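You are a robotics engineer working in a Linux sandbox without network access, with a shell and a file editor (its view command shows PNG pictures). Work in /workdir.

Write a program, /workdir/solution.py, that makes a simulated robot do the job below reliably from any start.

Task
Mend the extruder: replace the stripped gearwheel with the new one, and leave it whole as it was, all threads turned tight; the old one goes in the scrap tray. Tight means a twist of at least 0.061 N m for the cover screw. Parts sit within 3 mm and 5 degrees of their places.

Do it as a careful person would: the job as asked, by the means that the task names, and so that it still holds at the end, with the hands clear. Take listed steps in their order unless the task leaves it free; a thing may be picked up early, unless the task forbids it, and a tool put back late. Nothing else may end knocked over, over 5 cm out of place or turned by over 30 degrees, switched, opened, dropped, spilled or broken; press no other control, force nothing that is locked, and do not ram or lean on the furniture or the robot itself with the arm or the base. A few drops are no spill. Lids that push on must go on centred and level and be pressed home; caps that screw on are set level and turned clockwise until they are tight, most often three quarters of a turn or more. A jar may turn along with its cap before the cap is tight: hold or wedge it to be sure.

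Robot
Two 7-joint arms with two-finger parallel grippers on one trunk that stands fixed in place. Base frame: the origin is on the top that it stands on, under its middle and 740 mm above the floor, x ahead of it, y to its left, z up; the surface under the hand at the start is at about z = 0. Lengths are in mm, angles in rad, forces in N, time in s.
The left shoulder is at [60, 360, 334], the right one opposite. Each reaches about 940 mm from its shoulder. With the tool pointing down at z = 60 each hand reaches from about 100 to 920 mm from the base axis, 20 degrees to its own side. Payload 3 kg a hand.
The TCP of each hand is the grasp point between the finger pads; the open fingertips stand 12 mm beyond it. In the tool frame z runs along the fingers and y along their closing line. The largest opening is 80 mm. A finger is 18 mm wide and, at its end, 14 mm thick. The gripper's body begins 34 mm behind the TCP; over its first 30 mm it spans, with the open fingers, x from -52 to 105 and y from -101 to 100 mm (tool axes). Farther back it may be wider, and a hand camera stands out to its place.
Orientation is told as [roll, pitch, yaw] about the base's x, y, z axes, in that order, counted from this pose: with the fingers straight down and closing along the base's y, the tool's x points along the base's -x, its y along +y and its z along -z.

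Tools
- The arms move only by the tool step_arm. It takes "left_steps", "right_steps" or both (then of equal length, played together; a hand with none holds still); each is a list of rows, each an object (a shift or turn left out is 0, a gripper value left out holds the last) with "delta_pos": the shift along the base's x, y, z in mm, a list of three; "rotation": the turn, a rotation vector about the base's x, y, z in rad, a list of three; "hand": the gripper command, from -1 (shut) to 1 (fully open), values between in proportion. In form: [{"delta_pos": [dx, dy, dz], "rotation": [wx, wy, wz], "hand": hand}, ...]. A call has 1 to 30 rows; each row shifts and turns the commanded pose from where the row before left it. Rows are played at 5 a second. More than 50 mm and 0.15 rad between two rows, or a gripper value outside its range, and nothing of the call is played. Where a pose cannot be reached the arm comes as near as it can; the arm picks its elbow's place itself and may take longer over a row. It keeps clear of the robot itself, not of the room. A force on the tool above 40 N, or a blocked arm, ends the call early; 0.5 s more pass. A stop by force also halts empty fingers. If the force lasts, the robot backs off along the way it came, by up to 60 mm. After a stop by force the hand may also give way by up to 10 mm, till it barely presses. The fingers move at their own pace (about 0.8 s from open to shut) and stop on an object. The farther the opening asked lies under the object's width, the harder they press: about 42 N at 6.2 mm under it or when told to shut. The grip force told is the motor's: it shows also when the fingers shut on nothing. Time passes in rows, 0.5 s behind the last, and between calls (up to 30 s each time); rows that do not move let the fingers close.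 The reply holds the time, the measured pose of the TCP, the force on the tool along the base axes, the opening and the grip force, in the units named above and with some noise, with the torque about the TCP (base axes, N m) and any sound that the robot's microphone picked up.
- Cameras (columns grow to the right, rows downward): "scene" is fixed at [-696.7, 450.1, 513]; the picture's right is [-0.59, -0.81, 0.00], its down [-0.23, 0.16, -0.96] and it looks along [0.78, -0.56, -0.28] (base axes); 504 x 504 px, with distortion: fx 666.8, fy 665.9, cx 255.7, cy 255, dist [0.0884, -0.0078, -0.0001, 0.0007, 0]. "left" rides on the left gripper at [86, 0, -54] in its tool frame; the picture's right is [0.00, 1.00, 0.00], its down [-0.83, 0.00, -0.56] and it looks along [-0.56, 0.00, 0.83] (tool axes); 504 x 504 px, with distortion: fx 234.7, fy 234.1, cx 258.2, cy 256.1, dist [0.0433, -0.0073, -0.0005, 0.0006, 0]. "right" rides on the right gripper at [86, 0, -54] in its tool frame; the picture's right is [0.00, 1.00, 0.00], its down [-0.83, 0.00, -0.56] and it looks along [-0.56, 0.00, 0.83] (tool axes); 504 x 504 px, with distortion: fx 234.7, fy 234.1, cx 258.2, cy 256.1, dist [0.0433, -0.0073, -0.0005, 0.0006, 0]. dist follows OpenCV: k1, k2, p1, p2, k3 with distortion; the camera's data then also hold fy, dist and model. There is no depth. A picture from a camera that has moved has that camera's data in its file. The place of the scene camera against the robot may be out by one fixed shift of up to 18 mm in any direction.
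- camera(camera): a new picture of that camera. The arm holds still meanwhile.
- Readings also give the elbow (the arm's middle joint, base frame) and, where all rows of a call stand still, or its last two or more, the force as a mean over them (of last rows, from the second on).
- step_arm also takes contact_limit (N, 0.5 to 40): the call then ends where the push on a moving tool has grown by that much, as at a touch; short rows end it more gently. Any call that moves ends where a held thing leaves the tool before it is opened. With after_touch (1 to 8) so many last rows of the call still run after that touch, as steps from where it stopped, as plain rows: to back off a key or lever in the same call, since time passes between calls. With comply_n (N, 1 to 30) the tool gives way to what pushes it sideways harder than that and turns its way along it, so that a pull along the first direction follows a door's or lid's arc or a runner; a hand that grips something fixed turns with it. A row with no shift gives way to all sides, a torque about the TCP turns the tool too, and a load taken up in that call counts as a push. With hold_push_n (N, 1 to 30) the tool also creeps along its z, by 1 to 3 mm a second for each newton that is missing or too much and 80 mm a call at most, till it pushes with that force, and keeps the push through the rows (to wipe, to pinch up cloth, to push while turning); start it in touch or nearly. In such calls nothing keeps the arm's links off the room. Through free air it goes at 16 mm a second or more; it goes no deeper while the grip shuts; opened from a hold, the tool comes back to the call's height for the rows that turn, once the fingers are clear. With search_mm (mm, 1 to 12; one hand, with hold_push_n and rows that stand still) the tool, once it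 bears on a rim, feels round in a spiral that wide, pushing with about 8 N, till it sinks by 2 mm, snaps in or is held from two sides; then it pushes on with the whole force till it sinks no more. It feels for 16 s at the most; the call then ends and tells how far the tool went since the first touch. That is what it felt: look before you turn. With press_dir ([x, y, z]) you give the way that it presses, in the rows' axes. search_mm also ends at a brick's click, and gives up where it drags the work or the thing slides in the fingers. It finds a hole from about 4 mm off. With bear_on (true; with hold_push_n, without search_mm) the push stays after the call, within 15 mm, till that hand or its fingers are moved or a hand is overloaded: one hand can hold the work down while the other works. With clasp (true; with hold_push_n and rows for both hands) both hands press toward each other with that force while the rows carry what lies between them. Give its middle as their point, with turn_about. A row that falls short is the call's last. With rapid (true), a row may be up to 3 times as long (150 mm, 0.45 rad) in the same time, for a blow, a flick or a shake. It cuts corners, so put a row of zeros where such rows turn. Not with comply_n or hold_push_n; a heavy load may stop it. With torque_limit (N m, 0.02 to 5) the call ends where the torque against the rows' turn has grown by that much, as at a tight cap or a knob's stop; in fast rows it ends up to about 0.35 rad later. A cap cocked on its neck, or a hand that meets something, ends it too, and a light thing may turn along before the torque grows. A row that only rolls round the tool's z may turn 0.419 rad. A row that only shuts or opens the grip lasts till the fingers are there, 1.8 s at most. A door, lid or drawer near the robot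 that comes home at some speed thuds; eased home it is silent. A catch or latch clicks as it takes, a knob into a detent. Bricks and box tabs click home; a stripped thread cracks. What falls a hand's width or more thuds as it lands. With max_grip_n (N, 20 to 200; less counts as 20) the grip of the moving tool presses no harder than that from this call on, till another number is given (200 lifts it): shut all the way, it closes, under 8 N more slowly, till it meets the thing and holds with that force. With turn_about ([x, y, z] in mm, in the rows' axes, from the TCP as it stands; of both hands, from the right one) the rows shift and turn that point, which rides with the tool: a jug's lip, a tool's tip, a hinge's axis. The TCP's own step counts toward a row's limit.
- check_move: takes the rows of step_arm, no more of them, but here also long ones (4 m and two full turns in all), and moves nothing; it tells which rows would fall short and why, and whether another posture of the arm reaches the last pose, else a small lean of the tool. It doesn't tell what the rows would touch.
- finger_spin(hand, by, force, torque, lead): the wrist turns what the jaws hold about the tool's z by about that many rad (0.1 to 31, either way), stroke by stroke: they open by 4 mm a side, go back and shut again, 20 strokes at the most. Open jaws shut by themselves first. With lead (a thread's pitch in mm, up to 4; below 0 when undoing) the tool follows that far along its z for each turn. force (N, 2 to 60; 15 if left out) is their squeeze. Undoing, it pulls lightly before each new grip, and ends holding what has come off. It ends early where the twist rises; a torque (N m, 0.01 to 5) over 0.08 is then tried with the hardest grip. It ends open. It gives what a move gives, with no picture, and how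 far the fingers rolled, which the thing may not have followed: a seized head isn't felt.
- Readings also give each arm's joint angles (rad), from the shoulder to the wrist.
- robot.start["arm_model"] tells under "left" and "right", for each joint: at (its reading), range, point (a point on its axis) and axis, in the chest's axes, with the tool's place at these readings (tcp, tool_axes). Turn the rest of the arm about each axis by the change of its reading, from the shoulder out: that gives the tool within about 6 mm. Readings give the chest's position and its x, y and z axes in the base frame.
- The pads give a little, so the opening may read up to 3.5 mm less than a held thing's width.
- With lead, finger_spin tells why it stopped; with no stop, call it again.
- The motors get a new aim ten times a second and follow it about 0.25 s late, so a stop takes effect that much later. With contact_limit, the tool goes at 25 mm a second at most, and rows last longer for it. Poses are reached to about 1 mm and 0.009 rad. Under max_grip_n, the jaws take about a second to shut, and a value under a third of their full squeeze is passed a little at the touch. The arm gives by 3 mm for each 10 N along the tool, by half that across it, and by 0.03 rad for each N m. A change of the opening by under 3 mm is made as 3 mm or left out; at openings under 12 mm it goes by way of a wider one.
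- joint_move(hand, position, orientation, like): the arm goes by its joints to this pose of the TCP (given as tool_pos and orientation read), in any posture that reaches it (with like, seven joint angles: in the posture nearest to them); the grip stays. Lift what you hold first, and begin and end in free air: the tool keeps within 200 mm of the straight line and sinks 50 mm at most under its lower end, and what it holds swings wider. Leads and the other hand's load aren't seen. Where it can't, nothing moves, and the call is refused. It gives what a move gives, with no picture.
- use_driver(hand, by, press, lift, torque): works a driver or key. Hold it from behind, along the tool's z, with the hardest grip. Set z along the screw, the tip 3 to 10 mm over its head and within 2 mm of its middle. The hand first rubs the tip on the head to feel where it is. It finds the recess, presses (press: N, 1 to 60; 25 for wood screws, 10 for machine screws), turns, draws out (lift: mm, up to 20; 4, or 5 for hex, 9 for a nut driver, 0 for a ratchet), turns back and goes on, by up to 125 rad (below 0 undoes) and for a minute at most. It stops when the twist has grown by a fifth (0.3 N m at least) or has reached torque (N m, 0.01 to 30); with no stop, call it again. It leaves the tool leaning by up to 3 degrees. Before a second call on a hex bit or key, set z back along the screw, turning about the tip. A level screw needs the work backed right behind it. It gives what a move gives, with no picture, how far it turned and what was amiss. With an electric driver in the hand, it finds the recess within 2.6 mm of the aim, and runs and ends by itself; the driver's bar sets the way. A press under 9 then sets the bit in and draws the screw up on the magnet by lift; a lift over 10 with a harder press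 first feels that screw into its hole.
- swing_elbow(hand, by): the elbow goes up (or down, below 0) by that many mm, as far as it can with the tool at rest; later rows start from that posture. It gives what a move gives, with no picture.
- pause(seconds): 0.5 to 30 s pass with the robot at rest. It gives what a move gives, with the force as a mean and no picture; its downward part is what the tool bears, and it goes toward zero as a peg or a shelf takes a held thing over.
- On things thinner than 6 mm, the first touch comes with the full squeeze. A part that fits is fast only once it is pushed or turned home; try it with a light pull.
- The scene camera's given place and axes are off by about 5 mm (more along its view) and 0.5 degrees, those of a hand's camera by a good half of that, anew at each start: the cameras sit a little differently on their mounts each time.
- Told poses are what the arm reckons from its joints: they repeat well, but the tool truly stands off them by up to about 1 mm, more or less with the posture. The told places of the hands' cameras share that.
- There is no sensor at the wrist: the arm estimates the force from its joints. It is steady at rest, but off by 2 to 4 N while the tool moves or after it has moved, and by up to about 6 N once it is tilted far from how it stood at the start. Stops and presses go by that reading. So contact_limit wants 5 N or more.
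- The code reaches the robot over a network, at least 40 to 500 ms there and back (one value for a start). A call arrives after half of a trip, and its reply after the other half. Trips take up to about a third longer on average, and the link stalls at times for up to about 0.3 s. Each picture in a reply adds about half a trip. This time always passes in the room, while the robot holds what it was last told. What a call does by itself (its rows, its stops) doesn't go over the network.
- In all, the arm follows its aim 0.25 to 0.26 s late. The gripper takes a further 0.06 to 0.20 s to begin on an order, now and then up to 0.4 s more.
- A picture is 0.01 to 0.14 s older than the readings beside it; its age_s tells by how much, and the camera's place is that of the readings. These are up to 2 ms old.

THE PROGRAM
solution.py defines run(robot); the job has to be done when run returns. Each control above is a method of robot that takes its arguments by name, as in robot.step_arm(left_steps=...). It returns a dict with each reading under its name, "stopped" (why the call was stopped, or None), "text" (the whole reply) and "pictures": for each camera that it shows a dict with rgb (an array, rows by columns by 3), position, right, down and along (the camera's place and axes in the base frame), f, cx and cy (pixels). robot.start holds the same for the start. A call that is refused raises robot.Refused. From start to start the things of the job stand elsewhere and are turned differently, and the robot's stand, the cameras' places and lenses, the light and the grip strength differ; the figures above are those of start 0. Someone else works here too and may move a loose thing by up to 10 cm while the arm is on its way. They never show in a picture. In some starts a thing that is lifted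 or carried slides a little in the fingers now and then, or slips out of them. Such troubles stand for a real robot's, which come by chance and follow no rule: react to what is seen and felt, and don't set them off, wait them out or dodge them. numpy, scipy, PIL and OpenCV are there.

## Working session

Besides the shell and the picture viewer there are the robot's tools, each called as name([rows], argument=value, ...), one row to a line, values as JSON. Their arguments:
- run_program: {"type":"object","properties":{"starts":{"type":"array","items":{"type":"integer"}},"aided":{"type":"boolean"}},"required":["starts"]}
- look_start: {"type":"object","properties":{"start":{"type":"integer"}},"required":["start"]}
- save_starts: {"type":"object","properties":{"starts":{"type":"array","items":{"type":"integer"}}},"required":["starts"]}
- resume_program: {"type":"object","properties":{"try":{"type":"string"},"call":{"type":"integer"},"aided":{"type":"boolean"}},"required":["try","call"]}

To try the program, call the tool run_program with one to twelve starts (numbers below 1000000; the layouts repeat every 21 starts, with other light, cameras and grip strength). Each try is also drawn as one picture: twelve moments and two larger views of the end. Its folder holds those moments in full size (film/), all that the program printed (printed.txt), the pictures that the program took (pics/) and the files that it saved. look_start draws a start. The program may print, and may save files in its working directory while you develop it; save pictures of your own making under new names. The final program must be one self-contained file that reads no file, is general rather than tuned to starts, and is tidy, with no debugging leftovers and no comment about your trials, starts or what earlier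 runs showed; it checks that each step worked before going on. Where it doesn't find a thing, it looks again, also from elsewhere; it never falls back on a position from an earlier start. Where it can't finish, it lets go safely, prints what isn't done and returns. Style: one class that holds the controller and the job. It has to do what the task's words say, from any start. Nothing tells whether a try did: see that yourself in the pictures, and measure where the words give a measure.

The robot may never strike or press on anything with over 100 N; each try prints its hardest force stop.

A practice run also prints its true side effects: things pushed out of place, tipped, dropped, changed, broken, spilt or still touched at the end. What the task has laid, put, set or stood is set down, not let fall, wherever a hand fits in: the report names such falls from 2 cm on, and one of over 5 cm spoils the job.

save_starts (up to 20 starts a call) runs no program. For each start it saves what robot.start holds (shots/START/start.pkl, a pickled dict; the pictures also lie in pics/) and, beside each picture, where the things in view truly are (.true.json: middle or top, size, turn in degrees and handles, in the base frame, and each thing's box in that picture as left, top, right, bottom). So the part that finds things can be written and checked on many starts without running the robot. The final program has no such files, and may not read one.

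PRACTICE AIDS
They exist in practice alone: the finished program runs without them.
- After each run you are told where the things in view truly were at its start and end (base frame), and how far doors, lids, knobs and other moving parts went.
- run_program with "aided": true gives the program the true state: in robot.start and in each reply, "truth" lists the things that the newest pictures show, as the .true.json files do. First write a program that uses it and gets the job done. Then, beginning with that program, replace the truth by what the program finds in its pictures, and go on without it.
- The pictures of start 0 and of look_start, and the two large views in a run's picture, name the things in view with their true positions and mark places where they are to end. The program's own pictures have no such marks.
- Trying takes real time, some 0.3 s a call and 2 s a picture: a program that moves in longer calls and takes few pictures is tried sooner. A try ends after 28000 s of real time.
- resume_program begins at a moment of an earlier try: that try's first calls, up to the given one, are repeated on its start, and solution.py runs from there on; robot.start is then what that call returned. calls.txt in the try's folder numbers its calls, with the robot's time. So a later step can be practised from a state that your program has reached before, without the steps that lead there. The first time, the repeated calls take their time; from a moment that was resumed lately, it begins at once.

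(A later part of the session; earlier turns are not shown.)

run_program(starts=[209,210,211,212,213,214,215,216,217,218,219,220])

```text
start 209: the program ran to its end; ended at 2860 s after 1207 calls; force stops 0; side effects: none; picture: runs/047_start209/film.png
truly, at the start (base frame, mm): gearwheel middle [98.0, -106.0, 16.0], turned 178.0 degrees; extruder cover middle [203.0, -155.0, 70.0], turned -90.0 degrees; cover screw middle [203.0, -128.0, 75.0], turned -90.0 degrees; cover screw middle [203.0, -182.0, 75.0], turned -90.0 degrees; scrap top [198.0, -5.0, 4.0], turned -90.0 degrees; red hex driver middle [242.0, -349.0, 78.0], turned -89.0 degrees; extruder leaflet middle [416.0, -192.0, 133.0], turned -85.0 degrees; tool stand middle [208.0, -304.0, 23.0], turned -89.0 degrees; purple knob middle [175.0, -501.0, 10.0], turned -75.0 degrees; mailer leaflet middle [504.0, -710.0, 133.0], turned -90.0 degrees; blue hex driver middle [313.0, 140.0, 83.0], turned -90.0 degrees; brown mailer left lid wing middle [226.0, -602.0, 2.0], turned to 0.0 degrees (shut 90.0, open 0.0); brown mailer tuck flap middle [310.0, -710.0, 2.0], turned to -0.0 degrees (shut 90.0, open 0.0); extruder body middle [203.0, -155.0, 37.0], turned -90.0 degrees; brown mailer lid middle [225.0, -710.0, 2.0], turned to -0.0 degrees (shut 90.0, open 0.0)
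truly, at the end (base frame, mm): gearwheel middle [85.0, -98.0, 11.0], turned -127.0 degrees; extruder cover middle [29.0, -202.0, 8.0], turned -90.0 degrees; cover screw middle [29.0, -176.0, 13.0], turned 115.0 degrees; cover screw middle [29.0, -230.0, 13.0], turned 23.0 degrees; stripped gearwheel middle [198.0, -5.0, 20.0], turned -68.0 degrees; scrap top [198.0, -5.0, 4.0], turned -90.0 degrees; blue hex driver middle [313.0, 140.0, 83.0], turned -90.0 degrees; extruder leaflet middle [416.0, -192.0, 133.0], turned -85.0 degrees; extruder body middle [203.0, -155.0, 37.0], turned -90.0 degrees; scrap tray middle [198.0, -5.0, 13.0], turned -90.0 degrees; red hex driver middle [241.0, -350.0, 78.0], turned -89.0 degrees; fan grille middle [208.0, 155.0, 16.0], turned -90.0 degrees; tool stand middle [208.0, -305.0, 23.0], turned -89.0 degrees; brown mailer right inner wall middle [45.0, -902.0, 2.0], turned to 0.0 degrees (shut 90.0, open 0.0); brown mailer right wall top middle [45.0, -870.0, 2.0], turned to 0.0 degrees (shut 90.0, open 0.0); blue pulley middle [175.0, -918.0, 10.0], turned -90.0 degrees
truly, parts that move: brown mailer left lid wing turns from 90 (shut) to 0 (open) degrees: 0 at the start, 0 to 0 on the way, 0 at the end; brown mailer tuck flap turns from 90 (shut) to 0 (open) degrees: -0 at the start, -0 to -0 on the way, -0 at the end; brown mailer lid turns from 90 (shut) to 0 (open) degrees: -0 at the start, -0 to -0 on the way, -0 at the end; brown mailer left inner wall turns from 90 (shut) to 0 (open) degrees: 0 at the start, 0 to 0 on the way, 0 at the end; brown mailer left wall top turns from 90 (shut) to 0 (open) degrees: 0 at the start, 0 to 0 on the way, 0 at the end; brown mailer right front ear turns from 90 (shut) to 0 (open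) degrees: -0 at the start, -0 to -0 on the way, -0 at the end; brown mailer left back ear turns from 90 (shut) to 0 (open) degrees: 0 at the start, 0 to 0 on the way, 0 at the end; brown mailer right inner wall turns from 90 (shut) to 0 (open) degrees: 0 at the start, 0 to 0 on the way, 0 at the end
Stopped, as the new gearwheel was not found. Not done: fitting the new gearwheel, putting on the cover, tightening the screws, setting the extruder back in its place.

start 210: the program ran to its end; ended at 790 s after 544 calls; force stops 0; side effects: none; picture: runs/047_start210/film.png
truly, at the start (base frame, mm): gearwheel middle [137.0, -228.0, 16.0], turned -177.0 degrees; extruder cover middle [253.0, -305.0, 70.0], turned -90.0 degrees; cover screw middle [253.0, -278.0, 75.0], turned -90.0 degrees; cover screw middle [253.0, -332.0, 75.0], turned -90.0 degrees; stripped gearwheel middle [253.0, -310.0, 62.0], turned -90.0 degrees; scrap top [248.0, -155.0, 4.0], turned -90.0 degrees; red hex driver middle [205.0, -515.0, 78.0], turned -78.0 degrees; blue hex driver middle [363.0, -10.0, 83.0], turned -90.0 degrees; extruder leaflet middle [467.0, -303.0, 133.0], turned -84.0 degrees; purple knob middle [225.0, -651.0, 10.0], turned -75.0 degrees; tool stand middle [163.0, -477.0, 23.0], turned -78.0 degrees; brown mailer left lid wing middle [276.0, -752.0, 2.0], turned to 0.0 degrees (shut 90.0, open 0.0); print head leaflet middle [532.0, 235.0, 133.0], turned -90.0 degrees; extruder body middle [253.0, -305.0, 37.0], turned -90.0 degrees; brown mailer left back ear middle [185.0, -738.0, 2.0], turned to 0.0 degrees (shut 90.0, open 0.0); front cowl middle [345.0, 105.0, 15.0], turned -90.0 degrees
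truly, at the end (base frame, mm): gearwheel middle [253.0, -309.0, 62.0], turned -169.0 degrees; extruder cover middle [253.0, -304.0, 70.0], turned -90.0 degrees; cover screw middle [253.0, -277.0, 75.0], turned -149.0 degrees; cover screw middle [253.0, -331.0, 75.0], turned 115.0 degrees; stripped gearwheel middle [248.0, -155.0, 20.0], turned 124.0 degrees; scrap top [248.0, -155.0, 4.0], turned -90.0 degrees; blue hex driver middle [363.0, -10.0, 83.0], turned -90.0 degrees; fan grille middle [258.0, 5.0, 16.0], turned -90.0 degrees; scrap tray middle [248.0, -155.0, 13.0], turned -90.0 degrees; cowl screw middle [253.0, 79.0, 17.0], turned -90.0 degrees; cowl screw middle [253.0, 121.0, 17.0], turned -90.0 degrees; front cowl middle [345.0, 105.0, 15.0], turned -90.0 degrees; extruder body middle [253.0, -304.0, 37.0], turned -90.0 degrees; extruder leaflet middle [467.0, -303.0, 133.0], turned -84.0 degrees; print head board middle [308.0, 235.0, 26.0], turned -90.0 degrees; print head leaflet middle [532.0, 235.0, 133.0], turned -90.0 degrees
truly, parts that move: brown mailer left lid wing turns from 90 (shut) to 0 (open) degrees: 0 at the start, 0 to 0 on the way, 0 at the end; brown mailer left back ear turns from 90 (shut) to 0 (open) degrees: 0 at the start, 0 to 0 on the way, 0 at the end; brown mailer left inner wall turns from 90 (shut) to 0 (open) degrees: 0 at the start, 0 to 0 on the way, 0 at the end; brown mailer left wall top turns from 90 (shut) to 0 (open) degrees: 0 at the start, 0 to 0 on the way, 0 at the end
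The extruder is mended.

start 211: the program ran to its end; ended at 771 s after 445 calls; force stops 0; side effects: none; picture: runs/047_start211/film.png
truly, at the start (base frame, mm): gearwheel middle [337.0, -282.0, 16.0], turned -37.0 degrees; extruder cover middle [253.0, -155.0, 70.0], turned -90.0 degrees; cover screw middle [253.0, -128.0, 75.0], turned -90.0 degrees; cover screw middle [253.0, -182.0, 75.0], turned -90.0 degrees; scrap top [248.0, -5.0, 4.0], turned -90.0 degrees; blue hex driver middle [363.0, 140.0, 83.0], turned -90.0 degrees; extruder leaflet middle [476.0, -183.0, 133.0], turned -88.0 degrees; red hex driver middle [237.0, -366.0, 78.0], turned -105.0 degrees; mailer leaflet middle [554.0, -710.0, 133.0], turned -90.0 degrees; brown mailer left lid wing middle [276.0, -602.0, 2.0], turned to 0.0 degrees (shut 90.0, open 0.0); purple knob middle [225.0, -501.0, 10.0], turned -75.0 degrees; brown mailer tuck flap middle [360.0, -710.0, 2.0], turned to -0.0 degrees (shut 90.0, open 0.0); brown mailer lid middle [275.0, -710.0, 2.0], turned to -0.0 degrees (shut 90.0, open 0.0); brown mailer left back ear middle [184.0, -588.0, 2.0], turned to 0.0 degrees (shut 90.0, open 0.0); scrap tray middle [248.0, -5.0, 13.0], turned -90.0 degrees; brown mailer back wall middle [186.0, -710.0, 2.0], turned to -0.0 degrees (shut 90.0, open 0.0)
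truly, at the end (base frame, mm): gearwheel middle [251.0, -159.0, 62.0], turned -117.0 degrees; extruder cover middle [251.0, -154.0, 70.0], turned -89.0 degrees; cover screw middle [251.0, -127.0, 75.0], turned -111.0 degrees; cover screw middle [252.0, -181.0, 75.0], turned -138.0 degrees; stripped gearwheel middle [248.0, -5.0, 20.0], turned 110.0 degrees; scrap top [248.0, -5.0, 4.0], turned -90.0 degrees; extruder body middle [251.0, -154.0, 37.0], turned -89.0 degrees; scrap tray middle [248.0, -5.0, 13.0], turned -90.0 degrees; extruder leaflet middle [476.0, -183.0, 133.0], turned -88.0 degrees; red hex driver middle [237.0, -366.0, 78.0], turned -105.0 degrees; tool stand middle [217.0, -313.0, 23.0], turned -105.0 degrees; front cowl middle [345.0, 255.0, 15.0], turned -90.0 degrees
truly, parts that move: brown mailer left lid wing turns from 90 (shut) to 0 (open) degrees: 0 at the start, 0 to 0 on the way, 0 at the end; brown mailer tuck flap turns from 90 (shut) to 0 (open) degrees: -0 at the start, -0 to -0 on the way, -0 at the end; brown mailer lid turns from 90 (shut) to 0 (open) degrees: -0 at the start, -0 to -0 on the way, -0 at the end; brown mailer left back ear turns from 90 (shut) to 0 (open) degrees: 0 at the start, 0 to 0 on the way, 0 at the end; brown mailer back wall turns from 90 (shut) to 0 (open) degrees: -0 at the start, -0 to -0 on the way, -0 at the end; brown mailer left inner wall turns from 90 (shut) to 0 (open) degrees: 0 at the start, 0 to 0 on the way, 0 at the end; brown mailer left wall top turns from 90 (shut) to 0 (open) degrees: 0 at the start, 0 to 0 on the way, 0 at the end
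The extruder is mended.

start 212: the program ran to its end; ended at 1097 s after 573 calls; force stops 0; side effects: none; picture: runs/047_start212/film.png
truly, at the start (base frame, mm): gearwheel middle [339.0, -247.0, 16.0], turned 176.0 degrees; extruder cover middle [253.0, -405.0, 70.0], turned -90.0 degrees; cover screw middle [253.0, -378.0, 75.0], turned -90.0 degrees; cover screw middle [253.0, -432.0, 75.0], turned -90.0 degrees; stripped gearwheel middle [253.0, -410.0, 62.0], turned -90.0 degrees; scrap top [248.0, -255.0, 4.0], turned -90.0 degrees; extruder leaflet middle [475.0, -424.0, 133.0], turned -92.0 degrees; blue hex driver middle [363.0, -110.0, 83.0], turned -90.0 degrees; print head leaflet middle [532.0, 135.0, 133.0], turned -90.0 degrees; extruder body middle [253.0, -405.0, 37.0], turned -90.0 degrees; red hex driver middle [204.0, -612.0, 78.0], turned -70.0 degrees; front cowl middle [345.0, 5.0, 15.0], turned -90.0 degrees; scrap tray middle [248.0, -255.0, 13.0], turned -90.0 degrees; fan grille middle [258.0, -95.0, 16.0], turned -90.0 degrees; tool stand middle [157.0, -580.0, 23.0], turned -70.0 degrees; print head jig middle [308.0, 135.0, 33.0], turned -90.0 degrees
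truly, at the end (base frame, mm): gearwheel middle [253.0, -410.0, 62.0], turned 114.0 degrees; extruder cover middle [253.0, -405.0, 70.0], turned -90.0 degrees; cover screw middle [253.0, -378.0, 75.0], turned 19.0 degrees; cover screw middle [253.0, -432.0, 75.0], turned 160.0 degrees; stripped gearwheel middle [247.0, -255.0, 20.0], turned 114.0 degrees; scrap top [248.0, -255.0, 4.0], turned -90.0 degrees; blue hex driver middle [363.0, -110.0, 83.0], turned -90.0 degrees; fan grille middle [258.0, -95.0, 16.0], turned -90.0 degrees; front cowl middle [345.0, 5.0, 15.0], turned -90.0 degrees; scrap tray middle [248.0, -255.0, 13.0], turned -90.0 degrees; print head board middle [308.0, 135.0, 26.0], turned -90.0 degrees; print head leaflet middle [532.0, 135.0, 133.0], turned -90.0 degrees; extruder body middle [253.0, -405.0, 37.0], turned -90.0 degrees; extruder leaflet middle [475.0, -424.0, 133.0], turned -92.0 degrees
truly, parts that move: brown mailer left inner wall turns from 90 (shut) to 0 (open) degrees: 0 at the start, 0 to 0 on the way, 0 at the end; brown mailer left wall top turns from 90 (shut) to 0 (open) degrees: 0 at the start, 0 to 0 on the way, 0 at the end
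The extruder is mended.

start 213: the program ran to its end; ended at 816 s after 403 calls; force stops 0; side effects: none; picture: runs/047_start213/film.png
truly, at the start (base frame, mm): extruder cover middle [203.0, -155.0, 70.0], turned -90.0 degrees; cover screw middle [203.0, -128.0, 75.0], turned -90.0 degrees; stripped gearwheel middle [203.0, -160.0, 62.0], turned -90.0 degrees; scrap top [198.0, -5.0, 4.0], turned -90.0 degrees; red hex driver middle [265.0, -379.0, 78.0], turned -85.0 degrees; extruder leaflet middle [450.0, -171.0, 133.0], turned -87.0 degrees; mailer leaflet middle [504.0, -710.0, 133.0], turned -90.0 degrees; brown mailer left lid wing middle [226.0, -602.0, 2.0], turned to 0.0 degrees (shut 90.0, open 0.0); light switch rocker middle [684.0, -700.0, 453.0], turned to 7.0 degrees (shut -7.0, open 7.0); tool stand middle [227.0, -336.0, 23.0], turned -85.0 degrees; brown mailer tuck flap middle [310.0, -710.0, 2.0], turned to -0.0 degrees (shut 90.0, open 0.0); brown mailer lid middle [225.0, -710.0, 2.0], turned to -0.0 degrees (shut 90.0, open 0.0)
truly, at the end (base frame, mm): gearwheel middle [202.0, -158.0, 62.0], turned 43.0 degrees; extruder cover middle [202.0, -153.0, 70.0], turned -93.0 degrees; cover screw middle [203.0, -126.0, 75.0], turned -149.0 degrees; cover screw middle [201.0, -180.0, 75.0], turned 142.0 degrees; stripped gearwheel middle [198.0, -5.0, 20.0], turned -68.0 degrees; scrap top [198.0, -5.0, 4.0], turned -90.0 degrees; extruder body middle [202.0, -153.0, 37.0], turned -92.0 degrees; scrap tray middle [198.0, -5.0, 13.0], turned -90.0 degrees; extruder leaflet middle [450.0, -171.0, 133.0], turned -87.0 degrees; fan grille middle [208.0, 155.0, 16.0], turned -90.0 degrees; red hex driver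 middle [265.0, -379.0, 78.0], turned -85.0 degrees; brown mailer right inner wall middle [45.0, -902.0, 2.0], turned to 0.0 degrees (shut 90.0, open 0.0); brown mailer right wall top middle [45.0, -870.0, 2.0], turned to 0.0 degrees (shut 90.0, open 0.0); blue pulley middle [175.0, -918.0, 10.0], turned -90.0 degrees; tool stand middle [227.0, -336.0, 23.0], turned -85.0 degrees; brown mailer right outer wall middle [45.0, -837.0, 2.0], turned to 0.0 degrees (shut 90.0, open 0.0)
truly, parts that move: brown mailer left lid wing turns from 90 (shut) to 0 (open) degrees: 0 at the start, 0 to 0 on the way, 0 at the end; light switch rocker turns from -7 (shut) to 7 (open) degrees: 7 at the start, 7 to 7 on the way, 7 at the end; brown mailer tuck flap turns from 90 (shut) to 0 (open) degrees: -0 at the start, -0 to -0 on the way, -0 at the end; brown mailer lid turns from 90 (shut) to 0 (open) degrees: -0 at the start, -0 to -0 on the way, -0 at the end; brown mailer left inner wall turns from 90 (shut) to 0 (open) degrees: 0 at the start, 0 to 0 on the way, 0 at the end; brown mailer left wall top turns from 90 (shut) to 0 (open) degrees: 0 at the start, 0 to 0 on the way, 0 at the end; brown mailer left back ear turns from 90 (shut) to 0 (open) degrees: 0 at the start, 0 to 0 on the way, 0 at the end; brown mailer left front ear turns from 90 (shut) to 0 (open) degrees: -0 at the start, -0 to -0 on the way, -0 at the end
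The extruder is mended.

start 214: the program ran to its end; ended at 850 s after 484 calls; force stops 0; side effects: none; picture: runs/047_start214/film.png
truly, at the start (base frame, mm): gearwheel middle [314.0, -334.0, 16.0], turned 3.0 degrees; extruder cover middle [253.0, -205.0, 70.0], turned -90.0 degrees; cover screw middle [253.0, -178.0, 75.0], turned -90.0 degrees; cover screw middle [253.0, -232.0, 75.0], turned -90.0 degrees; stripped gearwheel middle [253.0, -210.0, 62.0], turned -90.0 degrees; scrap top [248.0, -55.0, 4.0], turned -90.0 degrees; red hex driver middle [256.0, -420.0, 78.0], turned -90.0 degrees; blue hex driver middle [363.0, 90.0, 83.0], turned -90.0 degrees; tool stand middle [223.0, -374.0, 23.0], turned -90.0 degrees; extruder leaflet middle [499.0, -224.0, 133.0], turned -76.0 degrees; purple knob middle [225.0, -551.0, 10.0], turned -75.0 degrees; extruder body middle [253.0, -205.0, 37.0], turned -90.0 degrees; brown mailer left lid wing middle [276.0, -652.0, 2.0], turned to 0.0 degrees (shut 90.0, open 0.0); brown mailer left back ear middle [184.0, -638.0, 2.0], turned to 0.0 degrees (shut 90.0, open 0.0); print head leaflet middle [532.0, 335.0, 133.0], turned -90.0 degrees; front cowl middle [345.0, 205.0, 15.0], turned -90.0 degrees
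truly, at the end (base frame, mm): gearwheel middle [253.0, -209.0, 62.0], turned -166.0 degrees; extruder cover middle [253.0, -205.0, 70.0], turned -90.0 degrees; cover screw middle [253.0, -177.0, 75.0], turned -142.0 degrees; cover screw middle [253.0, -231.0, 75.0], turned 141.0 degrees; stripped gearwheel middle [249.0, -59.0, 20.0], turned 118.0 degrees; scrap top [248.0, -55.0, 4.0], turned -90.0 degrees; blue hex driver middle [363.0, 90.0, 83.0], turned -90.0 degrees; scrap tray middle [248.0, -55.0, 13.0], turned -90.0 degrees; extruder body middle [253.0, -204.0, 37.0], turned -90.0 degrees; fan grille middle [258.0, 105.0, 16.0], turned -90.0 degrees; extruder leaflet middle [499.0, -224.0, 133.0], turned -76.0 degrees; cowl screw middle [253.0, 179.0, 17.0], turned -90.0 degrees; front cowl middle [345.0, 205.0, 15.0], turned -90.0 degrees; cowl screw middle [253.0, 221.0, 17.0], turned -90.0 degrees; red hex driver middle [256.0, -420.0, 78.0], turned -90.0 degrees; tool stand middle [223.0, -374.0, 23.0], turned -90.0 degrees
truly, parts that move: brown mailer left lid wing turns from 90 (shut) to 0 (open) degrees: 0 at the start, 0 to 0 on the way, 0 at the end; brown mailer left back ear turns from 90 (shut) to 0 (open) degrees: 0 at the start, 0 to 0 on the way, 0 at the end; brown mailer left inner wall turns from 90 (shut) to 0 (open) degrees: 0 at the start, 0 to 0 on the way, 0 at the end; brown mailer left wall top turns from 90 (shut) to 0 (open) degrees: 0 at the start, 0 to 0 on the way, 0 at the end; brown mailer tuck flap turns from 90 (shut) to 0 (open) degrees: -0 at the start, -0 to -0 on the way, -0 at the end; brown mailer lid turns from 90 (shut) to 0 (open) degrees: -0 at the start, -0 to -0 on the way, -0 at the end
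The extruder is mended.

start 215: the program ran to its end; ended at 678 s after 377 calls; force stops 0; side effects: none; picture: runs/047_start215/film.png
truly, at the start (base frame, mm): extruder cover middle [253.0, -205.0, 70.0], turned -90.0 degrees; cover screw middle [253.0, -178.0, 75.0], turned -90.0 degrees; cover screw middle [253.0, -232.0, 75.0], turned -90.0 degrees; stripped gearwheel middle [253.0, -210.0, 62.0], turned -90.0 degrees; scrap top [248.0, -55.0, 4.0], turned -90.0 degrees; red hex driver middle [220.0, -423.0, 78.0], turned -115.0 degrees; extruder leaflet middle [443.0, -240.0, 133.0], turned -97.0 degrees; purple knob middle [225.0, -551.0, 10.0], turned -75.0 degrees; brown mailer left lid wing middle [276.0, -652.0, 2.0], turned to 0.0 degrees (shut 90.0, open 0.0); mailer leaflet middle [554.0, -760.0, 133.0], turned -90.0 degrees; brown mailer left back ear middle [184.0, -638.0, 2.0], turned to 0.0 degrees (shut 90.0, open 0.0); brown mailer tuck flap middle [360.0, -760.0, 2.0], turned to -0.0 degrees (shut 90.0, open 0.0); tool stand middle [210.0, -368.0, 23.0], turned -115.0 degrees; front cowl middle [345.0, 205.0, 15.0], turned -90.0 degrees; brown mailer lid middle [275.0, -760.0, 2.0], turned to -0.0 degrees (shut 90.0, open 0.0); print head leaflet middle [532.0, 335.0, 133.0], turned -90.0 degrees
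truly, at the end (base frame, mm): gearwheel middle [254.0, -208.0, 62.0], turned 76.0 degrees; extruder cover middle [254.0, -203.0, 70.0], turned -92.0 degrees; cover screw middle [255.0, -176.0, 75.0], turned -145.0 degrees; cover screw middle [253.0, -230.0, 75.0], turned -76.0 degrees; stripped gearwheel middle [249.0, -56.0, 20.0], turned 104.0 degrees; scrap top [248.0, -55.0, 4.0], turned -90.0 degrees; scrap tray middle [248.0, -55.0, 13.0], turned -90.0 degrees; extruder body middle [254.0, -203.0, 37.0], turned -92.0 degrees; fan grille middle [258.0, 105.0, 16.0], turned -90.0 degrees; extruder leaflet middle [443.0, -240.0, 133.0], turned -97.0 degrees; red hex driver middle [220.0, -423.0, 78.0], turned -115.0 degrees; brown mailer right inner wall middle [95.0, -952.0, 2.0], turned to 0.0 degrees (shut 90.0, open 0.0); brown mailer right wall top middle [95.0, -920.0, 2.0], turned to 0.0 degrees (shut 90.0, open 0.0); tool stand middle [210.0, -368.0, 23.0], turned -115.0 degrees; brown mailer right front ear middle [6.0, -882.0, 2.0], turned to -0.0 degrees (shut 90.0, open 0.0); brown mailer right outer wall middle [95.0, -887.0, 2.0], turned to 0.0 degrees (shut 90.0, open 0.0)
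truly, parts that move: brown mailer left lid wing turns from 90 (shut) to 0 (open) degrees: 0 at the start, 0 to 0 on the way, 0 at the end; brown mailer left back ear turns from 90 (shut) to 0 (open) degrees: 0 at the start, 0 to 0 on the way, 0 at the end; brown mailer tuck flap turns from 90 (shut) to 0 (open) degrees: -0 at the start, -0 to -0 on the way, -0 at the end; brown mailer lid turns from 90 (shut) to 0 (open) degrees: -0 at the start, -0 to -0 on the way, -0 at the end; light switch rocker turns from -7 (shut) to 7 (open) degrees: 7 at the start, 7 to 7 on the way, 7 at the end; brown mailer left inner wall turns from 90 (shut) to 0 (open) degrees: 0 at the start, 0 to 0 on the way, 0 at the end; brown mailer left wall top turns from 90 (shut) to 0 (open) degrees: 0 at the start, 0 to 0 on the way, 0 at the end; brown mailer left outer wall turns from 90 (shut) to 0 (open) degrees: 0 at the start, 0 to 0 on the way, 0 at the end
The extruder is mended.

start 216: the program ran to its end; ended at 798 s after 406 calls; force stops 0; side effects: none; picture: runs/047_start216/film.png
truly, at the start (base frame, mm): gearwheel middle [318.0, -357.0, 16.0], turned 18.0 degrees; extruder cover middle [253.0, -205.0, 70.0], turned -90.0 degrees; cover screw middle [253.0, -178.0, 75.0], turned -90.0 degrees; cover screw middle [253.0, -232.0, 75.0], turned -90.0 degrees; stripped gearwheel middle [253.0, -210.0, 62.0], turned -90.0 degrees; scrap top [248.0, -55.0, 4.0], turned -90.0 degrees; red hex driver middle [270.0, -441.0, 78.0], turned -88.0 degrees; extruder leaflet middle [478.0, -230.0, 133.0], turned -84.0 degrees; tool stand middle [235.0, -396.0, 23.0], turned -88.0 degrees; extruder body middle [253.0, -205.0, 37.0], turned -90.0 degrees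; purple knob middle [225.0, -551.0, 10.0], turned -75.0 degrees; brown mailer left lid wing middle [276.0, -652.0, 2.0], turned to 0.0 degrees (shut 90.0, open 0.0); scrap tray middle [248.0, -55.0, 13.0], turned -90.0 degrees
truly, at the end (base frame, mm): gearwheel middle [253.0, -209.0, 62.0], turned -86.0 degrees; extruder cover middle [254.0, -204.0, 70.0], turned -92.0 degrees; cover screw middle [255.0, -177.0, 75.0], turned -162.0 degrees; cover screw middle [253.0, -231.0, 75.0], turned -156.0 degrees; stripped gearwheel middle [249.0, -55.0, 20.0], turned -94.0 degrees; scrap top [248.0, -55.0, 4.0], turned -90.0 degrees; scrap tray middle [248.0, -55.0, 13.0], turned -90.0 degrees; extruder body middle [254.0, -204.0, 37.0], turned -92.0 degrees; fan grille middle [258.0, 105.0, 16.0], turned -90.0 degrees; extruder leaflet middle [478.0, -230.0, 133.0], turned -84.0 degrees; brown mailer right inner wall middle [95.0, -952.0, 2.0], turned to 0.0 degrees (shut 90.0, open 0.0); brown mailer right wall top middle [95.0, -920.0, 2.0], turned to 0.0 degrees (shut 90.0, open 0.0); brown mailer right front ear middle [6.0, -882.0, 2.0], turned to -0.0 degrees (shut 90.0, open 0.0); brown mailer right outer wall middle [95.0, -887.0, 2.0], turned to 0.0 degrees (shut 90.0, open 0.0); red hex driver middle [270.0, -441.0, 78.0], turned -88.0 degrees; tool stand middle [235.0, -396.0, 23.0], turned -88.0 degrees
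truly, parts that move: brown mailer left lid wing turns from 90 (shut) to 0 (open) degrees: 0 at the start, 0 to 0 on the way, 0 at the end; brown mailer left inner wall turns from 90 (shut) to 0 (open) degrees: 0 at the start, 0 to 0 on the way, 0 at the end; brown mailer left wall top turns from 90 (shut) to 0 (open) degrees: 0 at the start, 0 to 0 on the way, 0 at the end; brown mailer left back ear turns from 90 (shut) to 0 (open) degrees: 0 at the start, 0 to 0 on the way, 0 at the end; brown mailer left outer wall turns from 90 (shut) to 0 (open) degrees: 0 at the start, 0 to 0 on the way, 0 at the end; brown mailer left front ear turns from 90 (shut) to 0 (open) degrees: -0 at the start, -0 to -0 on the way, -0 at the end; brown mailer lid turns from 90 (shut) to 0 (open) degrees: -0 at the start, -0 to -0 on the way, -0 at the end; brown mailer tuck flap turns from 90 (shut) to 0 (open) degrees: -0 at the start, -0 to -0 on the way, -0 at the end
The extruder is mended.

start 217: the program ran to its end; ended at 754 s after 464 calls; force stops 0; side effects: none; picture: runs/047_start217/film.png
truly, at the start (base frame, mm): gearwheel middle [141.0, -220.0, 16.0], turned -106.0 degrees; extruder cover middle [253.0, -155.0, 70.0], turned -90.0 degrees; cover screw middle [253.0, -128.0, 75.0], turned -90.0 degrees; cover screw middle [253.0, -182.0, 75.0], turned -90.0 degrees; stripped gearwheel middle [253.0, -160.0, 62.0], turned -90.0 degrees; scrap top [248.0, -5.0, 4.0], turned -90.0 degrees; extruder leaflet middle [490.0, -153.0, 133.0], turned -91.0 degrees; red hex driver middle [319.0, -387.0, 78.0], turned -88.0 degrees; mailer leaflet middle [554.0, -710.0, 133.0], turned -90.0 degrees; light switch rocker middle [734.0, -700.0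, 453.0], turned to 7.0 degrees (shut -7.0, open 7.0); tool stand middle [285.0, -342.0, 23.0], turned -88.0 degrees; brown mailer left lid wing middle [276.0, -602.0, 2.0], turned to 0.0 degrees (shut 90.0, open 0.0); brown mailer tuck flap middle [360.0, -710.0, 2.0], turned to -0.0 degrees (shut 90.0, open 0.0); extruder body middle [253.0, -155.0, 37.0], turned -90.0 degrees
truly, at the end (base frame, mm): gearwheel middle [253.0, -160.0, 62.0], turned 159.0 degrees; extruder cover middle [253.0, -155.0, 70.0], turned -90.0 degrees; cover screw middle [253.0, -128.0, 75.0], turned -145.0 degrees; cover screw middle [254.0, -182.0, 75.0], turned -49.0 degrees; stripped gearwheel middle [249.0, -5.0, 20.0], turned 116.0 degrees; scrap top [248.0, -5.0, 4.0], turned -90.0 degrees; extruder body middle [253.0, -155.0, 37.0], turned -90.0 degrees; scrap tray middle [248.0, -5.0, 13.0], turned -90.0 degrees; extruder leaflet middle [490.0, -153.0, 133.0], turned -91.0 degrees; fan grille middle [258.0, 155.0, 16.0], turned -90.0 degrees; red hex driver middle [319.0, -387.0, 78.0], turned -88.0 degrees; tool stand middle [285.0, -342.0, 23.0], turned -88.0 degrees
truly, parts that move: light switch rocker turns from -7 (shut) to 7 (open) degrees: 7 at the start, 7 to 7 on the way, 7 at the end; brown mailer left lid wing turns from 90 (shut) to 0 (open) degrees: 0 at the start, 0 to 0 on the way, 0 at the end; brown mailer tuck flap turns from 90 (shut) to 0 (open) degrees: -0 at the start, -0 to -0 on the way, -0 at the end; brown mailer left inner wall turns from 90 (shut) to 0 (open) degrees: 0 at the start, 0 to 0 on the way, 0 at the end; brown mailer left wall top turns from 90 (shut) to 0 (open) degrees: 0 at the start, 0 to 0 on the way, 0 at the end; brown mailer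 left back ear turns from 90 (shut) to 0 (open) degrees: 0 at the start, 0 to 0 on the way, 0 at the end; brown mailer left outer wall turns from 90 (shut) to 0 (open) degrees: 0 at the start, 0 to 0 on the way, 0 at the end; brown mailer left front ear turns from 90 (shut) to 0 (open) degrees: -0 at the start, -0 to -0 on the way, -0 at the end
The extruder is mended.

start 218: the program ran to its end; ended at 771 s after 395 calls; force stops 0; side effects: none; picture: runs/047_start218/film.png
truly, at the start (base frame, mm): gearwheel middle [319.0, -366.0, 16.0], turned -69.0 degrees; extruder cover middle [253.0, -205.0, 70.0], turned -90.0 degrees; scrap top [248.0, -55.0, 4.0], turned -90.0 degrees; red hex driver middle [247.0, -417.0, 78.0], turned -77.0 degrees; purple knob middle [225.0, -551.0, 10.0], turned -75.0 degrees; brown mailer left lid wing middle [276.0, -652.0, 2.0], turned to 0.0 degrees (shut 90.0, open 0.0); tool stand middle [204.0, -380.0, 23.0], turned -77.0 degrees; brown mailer left back ear middle [184.0, -638.0, 2.0], turned to 0.0 degrees (shut 90.0, open 0.0); mailer leaflet middle [554.0, -760.0, 133.0], turned -90.0 degrees; brown mailer tuck flap middle [360.0, -760.0, 2.0], turned to -0.0 degrees (shut 90.0, open 0.0); blue hex driver middle [363.0, 90.0, 83.0], turned -90.0 degrees; brown mailer lid middle [275.0, -760.0, 2.0], turned to -0.0 degrees (shut 90.0, open 0.0); extruder leaflet middle [471.0, -216.0, 133.0], turned -89.0 degrees; brown mailer back wall middle [186.0, -760.0, 2.0], turned to -0.0 degrees (shut 90.0, open 0.0); extruder body middle [253.0, -205.0, 37.0], turned -90.0 degrees; print head leaflet middle [532.0, 335.0, 133.0], turned -90.0 degrees
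truly, at the end (base frame, mm): gearwheel middle [254.0, -208.0, 62.0], turned -151.0 degrees; extruder cover middle [254.0, -203.0, 70.0], turned -92.0 degrees; cover screw middle [255.0, -176.0, 75.0], turned 168.0 degrees; cover screw middle [253.0, -230.0, 75.0], turned 156.0 degrees; stripped gearwheel middle [249.0, -56.0, 20.0], turned 115.0 degrees; scrap top [248.0, -55.0, 4.0], turned -90.0 degrees; scrap tray middle [248.0, -55.0, 13.0], turned -90.0 degrees; extruder body middle [254.0, -203.0, 37.0], turned -92.0 degrees; fan grille middle [258.0, 105.0, 16.0], turned -90.0 degrees; extruder leaflet middle [471.0, -216.0, 133.0], turned -89.0 degrees; cowl screw middle [253.0, 179.0, 17.0], turned -90.0 degrees; front cowl middle [345.0, 205.0, 15.0], turned -90.0 degrees; cowl screw middle [253.0, 221.0, 17.0], turned -90.0 degrees; red hex driver middle [247.0, -417.0, 78.0], turned -77.0 degrees; tool stand middle [204.0, -380.0, 23.0], turned -77.0 degrees
truly, parts that move: brown mailer left lid wing turns from 90 (shut) to 0 (open) degrees: 0 at the start, 0 to 0 on the way, 0 at the end; brown mailer left back ear turns from 90 (shut) to 0 (open) degrees: 0 at the start, 0 to 0 on the way, 0 at the end; brown mailer tuck flap turns from 90 (shut) to 0 (open) degrees: -0 at the start, -0 to -0 on the way, -0 at the end; brown mailer lid turns from 90 (shut) to 0 (open) degrees: -0 at the start, -0 to -0 on the way, -0 at the end; brown mailer back wall turns from 90 (shut) to 0 (open) degrees: -0 at the start, -0 to -0 on the way, -0 at the end; brown mailer left inner wall turns from 90 (shut) to 0 (open) degrees: 0 at the start, 0 to 0 on the way, 0 at the end; brown mailer left wall top turns from 90 (shut) to 0 (open) degrees: 0 at the start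, 0 to 0 on the way, 0 at the end; brown mailer left outer wall turns from 90 (shut) to 0 (open) degrees: 0 at the start, 0 to 0 on the way, 0 at the end
The extruder is mended.

start 219: the program ran to its end; ended at 700 s after 434 calls; force stops 0; side effects: none; picture: runs/047_start219/film.png
truly, at the start (base frame, mm): gearwheel middle [282.0, -164.0, 16.0], turned -180.0 degrees; extruder cover middle [203.0, -155.0, 70.0], turned -90.0 degrees; cover screw middle [203.0, -128.0, 75.0], turned -90.0 degrees; cover screw middle [203.0, -182.0, 75.0], turned -90.0 degrees; stripped gearwheel middle [203.0, -160.0, 62.0], turned -90.0 degrees; scrap top [198.0, -5.0, 4.0], turned -90.0 degrees; extruder leaflet middle [421.0, -198.0, 133.0], turned -90.0 degrees; mailer leaflet middle [504.0, -710.0, 133.0], turned -90.0 degrees; red hex driver middle [229.0, -364.0, 78.0], turned -85.0 degrees; blue hex driver middle [313.0, 140.0, 83.0], turned -90.0 degrees; brown mailer tuck flap middle [310.0, -710.0, 2.0], turned to -0.0 degrees (shut 90.0, open 0.0)
truly, at the end (base frame, mm): gearwheel middle [203.0, -159.0, 62.0], turned 89.0 degrees; extruder cover middle [203.0, -155.0, 70.0], turned -90.0 degrees; cover screw middle [203.0, -127.0, 75.0], turned -159.0 degrees; cover screw middle [203.0, -181.0, 75.0], turned 116.0 degrees; stripped gearwheel middle [196.0, -4.0, 20.0], turned -57.0 degrees; scrap top [198.0, -5.0, 4.0], turned -90.0 degrees; blue hex driver middle [313.0, 140.0, 83.0], turned -90.0 degrees; extruder body middle [203.0, -154.0, 37.0], turned -90.0 degrees; extruder leaflet middle [421.0, -198.0, 133.0], turned -90.0 degrees; scrap tray middle [198.0, -5.0, 13.0], turned -90.0 degrees; fan grille middle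 [208.0, 155.0, 16.0], turned -90.0 degrees; red hex driver middle [229.0, -364.0, 78.0], turned -85.0 degrees; tool stand middle [192.0, -321.0, 23.0], turned -85.0 degrees; brown mailer right inner wall middle [45.0, -902.0, 2.0], turned to 0.0 degrees (shut 90.0, open 0.0); brown mailer right wall top middle [45.0, -870.0, 2.0], turned to 0.0 degrees (shut 90.0, open 0.0); blue pulley middle [175.0, -918.0, 10.0], turned -90.0 degrees
truly, parts that move: brown mailer tuck flap turns from 90 (shut) to 0 (open) degrees: -0 at the start, -0 to -0 on the way, -0 at the end; brown mailer left inner wall turns from 90 (shut) to 0 (open) degrees: 0 at the start, 0 to 0 on the way, 0 at the end; brown mailer left wall top turns from 90 (shut) to 0 (open) degrees: 0 at the start, 0 to 0 on the way, 0 at the end; brown mailer left outer wall turns from 90 (shut) to 0 (open) degrees: 0 at the start, 0 to 0 on the way, 0 at the end; brown mailer left back ear turns from 90 (shut) to 0 (open) degrees: 0 at the start, 0 to 0 on the way, 0 at the end; brown mailer left lid wing turns from 90 (shut) to 0 (open) degrees: 0 at the start, 0 to 0 on the way, 0 at the end; brown mailer right inner wall turns from 90 (shut) to 0 (open) degrees: 0 at the start, 0 to 0 on the way, 0 at the end; brown mailer right wall top turns from 90 (shut) to 0 (open) degrees: 0 at the start, 0 to 0 on the way, 0 at the end
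The extruder is mended.

start 220: the program ran to its end; ended at 907 s after 528 calls; force stops 0; side effects: none; picture: runs/047_start220/film.png
truly, at the start (base frame, mm): gearwheel middle [119.0, -107.0, 16.0], turned -108.0 degrees; extruder cover middle [253.0, -205.0, 70.0], turned -90.0 degrees; cover screw middle [253.0, -178.0, 75.0], turned -90.0 degrees; cover screw middle [253.0, -232.0, 75.0], turned -90.0 degrees; stripped gearwheel middle [253.0, -210.0, 62.0], turned -90.0 degrees; scrap top [248.0, -55.0, 4.0], turned -90.0 degrees; red hex driver middle [238.0, -429.0, 78.0], turned -101.0 degrees; extruder leaflet middle [475.0, -227.0, 133.0], turned -101.0 degrees; tool stand middle [214.0, -378.0, 23.0], turned -101.0 degrees; purple knob middle [225.0, -551.0, 10.0], turned -75.0 degrees; extruder body middle [253.0, -205.0, 37.0], turned -90.0 degrees; brown mailer left lid wing middle [276.0, -652.0, 2.0], turned to 0.0 degrees (shut 90.0, open 0.0); scrap tray middle [248.0, -55.0, 13.0], turned -90.0 degrees
truly, at the end (base frame, mm): gearwheel middle [253.0, -210.0, 62.0], turned -80.0 degrees; extruder cover middle [253.0, -205.0, 70.0], turned -90.0 degrees; cover screw middle [253.0, -178.0, 75.0], turned -151.0 degrees; cover screw middle [253.0, -232.0, 75.0], turned -109.0 degrees; stripped gearwheel middle [248.0, -54.0, 20.0], turned 116.0 degrees; scrap top [248.0, -55.0, 4.0], turned -90.0 degrees; scrap tray middle [248.0, -55.0, 13.0], turned -90.0 degrees; extruder body middle [253.0, -205.0, 37.0], turned -90.0 degrees; fan grille middle [258.0, 105.0, 16.0], turned -90.0 degrees; extruder leaflet middle [475.0, -227.0, 133.0], turned -101.0 degrees; brown mailer right inner wall middle [95.0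, -952.0, 2.0], turned to 0.0 degrees (shut 90.0, open 0.0); red hex driver middle [238.0, -429.0, 78.0], turned -101.0 degrees; brown mailer right wall top middle [95.0, -920.0, 2.0], turned to 0.0 degrees (shut 90.0, open 0.0); brown mailer right front ear middle [6.0, -882.0, 2.0], turned to -0.0 degrees (shut 90.0, open 0.0); brown mailer right outer wall middle [95.0, -887.0, 2.0], turned to 0.0 degrees (shut 90.0, open 0.0); tool stand middle [214.0, -378.0, 23.0], turned -101.0 degrees
truly, parts that move: brown mailer left lid wing turns from 90 (shut) to 0 (open) degrees: 0 at the start, 0 to 0 on the way, 0 at the end; brown mailer left inner wall turns from 90 (shut) to 0 (open) degrees: 0 at the start, 0 to 0 on the way, 0 at the end; brown mailer left wall top turns from 90 (shut) to 0 (open) degrees: 0 at the start, 0 to 0 on the way, 0 at the end; brown mailer left back ear turns from 90 (shut) to 0 (open) degrees: 0 at the start, 0 to 0 on the way, 0 at the end; brown mailer right inner wall turns from 90 (shut) to 0 (open) degrees: 0 at the start, 0 to 0 on the way, 0 at the end; brown mailer right front ear turns from 90 (shut) to 0 (open) degrees: -0 at the start, -0 to -0 on the way, -0 at the end; brown mailer right outer wall turns from 90 (shut) to 0 (open) degrees: 0 at the start, 0 to 0 on the way, 0 at the end; brown mailer front wall turns from 90 (shut) to 0 (open) degrees: 0 at the start, 0 to 0 on the way, 0 at the end
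The extruder is mended.
```

View /workdir/runs/047_start209/film.png

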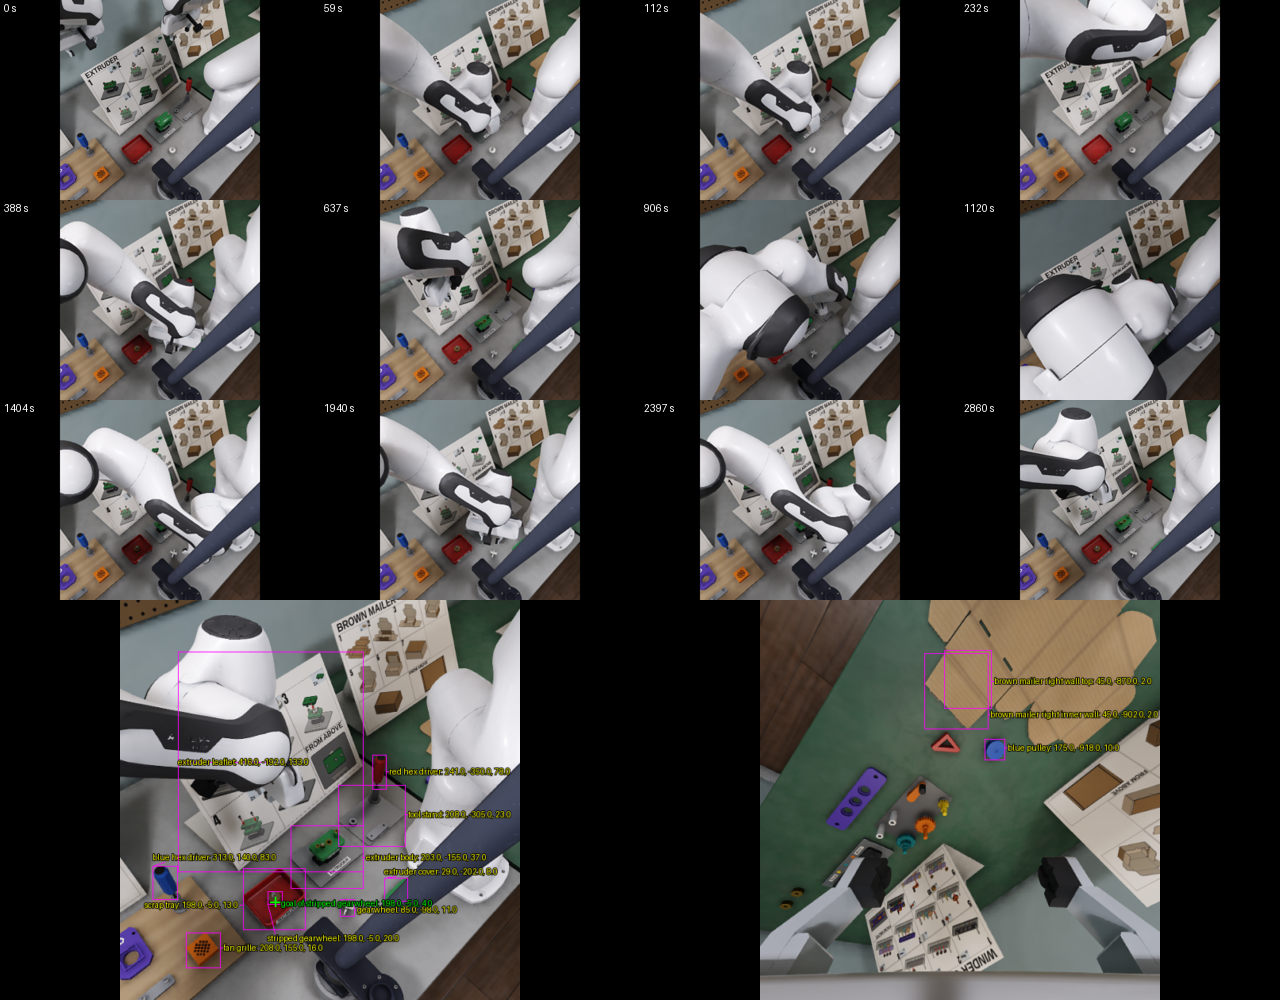

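```bash
cd /workdir; ls runs/047_start209/pics | grep -c png; sed -n '1,3p' runs/047_start209/calls.txt | cut -c1-200; grep -n "camera" runs/047_start209/calls.txt | awk '{print $1,$2,$3,$4}' | sed -n '18,50p' | tr '\n' ';' | cut -c1-1500; cat strip.py
```

```text
282
1 1.8 s step_arm
2 3.7 s step_arm
3 7.7 s joint_move
148:148 252.6 s camera;155:155 264.9 s camera;158:158 266.6 s camera;161:161 268.8 s camera;165:165 285.3 s camera;168:168 287.8 s camera;172:172 319.3 s camera;175:175 326.0 s camera;180:180 332.4 s camera;181:181 332.5 s camera;188:188 344.9 s camera;191:191 347.3 s camera;194:194 350.6 s camera;200:200 373.4 s camera;203:203 374.6 s camera;207:207 379.6 s camera;210:210 385.5 s camera;219:219 395.8 s camera;222:222 399.2 s camera;225:225 401.5 s camera;228:228 407.2 s camera;231:231 413.0 s camera;234:234 414.6 s camera;239:239 434.7 s camera;243:243 436.7 s camera;246:246 446.8 s camera;249:249 448.0 s camera;254:254 473.7 s camera;257:257 476.0 s camera;260:260 488.0 s camera;263:263 490.4 s camera;266:266 508.2 s camera;269:269 512.8 s camera;
import sys,glob,json,cv2,numpy as np
# strip.py run from to [cols] [size]
d=sys.argv[1]; a,b=int(sys.argv[2]),int(sys.argv[3]); cols=int(sys.argv[4]) if len(sys.argv)>4 else 4; S=int(sys.argv[5]) if len(sys.argv)>5 else 360
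ims=[]
for f in sorted(glob.glob(f'runs/{d}/pics/*_left.png')):
    n=int(f.split('/')[-1].split('_')[0])
    if a<=n<=b:
        im=cv2.resize(cv2.imread(f),(S,S),interpolation=cv2.INTER_AREA)
        j=json.load(open(f[:-4]+'.json')); p=j.get('position')
        cv2.putText(im,f"{n} {np.round(p).astype(int).tolist() if p else ''}",(4,14),0,0.45,(0,255,255),1); ims.append(im)
while len(ims)%cols: ims.append(np.zeros((S,S,3),np.uint8))
cv2.imwrite('tmp/m.png',np.vstack([np.hstack(ims[i:i+cols]) for i in range(0,len(ims),cols)]))
```

```bash
cd /workdir; sed -n '200,244p' runs/047_start209/calls.txt | tr '\n' ';' | cut -c1-1400; echo; ls runs/047_start209/pics | grep left.png | sed -n '28,45p' | tr '\n' ' '; python3 strip.py 047_start209 31 42 4 330
```

```text
200 373.4 s camera;201 373.6 s check_move;202 374.6 s step_arm;203 374.6 s camera;204 376.6 s step_arm;205 377.0 s check_move;206 379.6 s step_arm;207 379.6 s camera;208 383.8 s step_arm;209 385.5 s step_arm;210 385.5 s camera;211 387.5 s step_arm;212 388.7 s step_arm;213 389.9 s check_move;214 391.4 s step_arm;215 392.6 s step_arm;216 393.5 s step_arm;217 393.7 s check_move;218 395.7 s step_arm;219 395.8 s camera;220 396.0 s check_move;221 399.2 s step_arm;222 399.2 s camera;223 399.3 s check_move;224 401.5 s step_arm;225 401.5 s camera;226 401.6 s check_move;227 407.2 s step_arm;228 407.2 s camera;229 410.1 s check_move;230 412.9 s step_arm;231 413.0 s camera;232 413.4 s check_move;233 414.6 s step_arm;234 414.6 s camera;235 419.2 s joint_move;236 430.1 s joint_move;237 430.6 s check_move;238 434.7 s step_arm;239 434.7 s camera;240 435.6 s joint_move;241 435.7 s check_move;242 436.6 s step_arm;243 436.7 s camera;244 445.6 s check_move;

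1061_left.png 1065_left.png 1070_left.png 1073_left.png 1077_left.png 1080_left.png 1084_left.png 1087_left.png 1091_left.png 1094_left.png 1097_left.png 1103_left.png 1107_left.png 1110_left.png 1113_left.png 1116_left.png 1119_left.png 1123_left.png 
```

View /workdir/tmp/m.png

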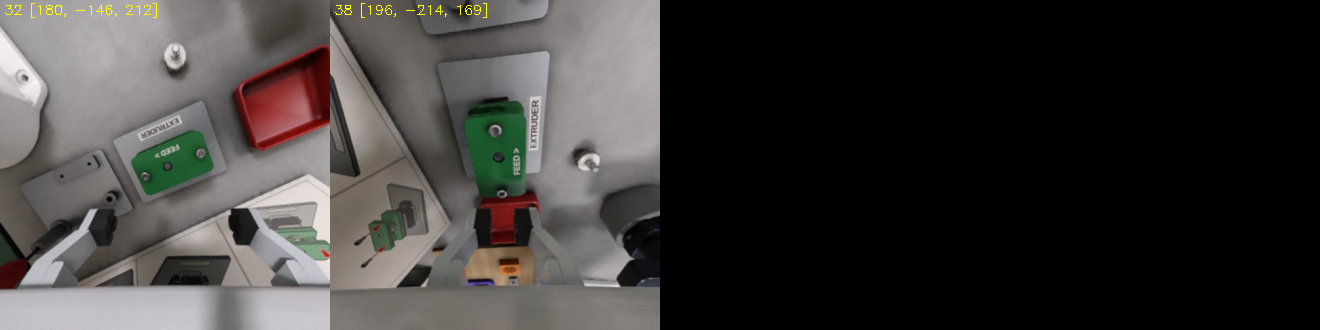

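```bash
cd /workdir; python3 strip.py 047_start209 194 243 4 330
```

```text
(no output)
```

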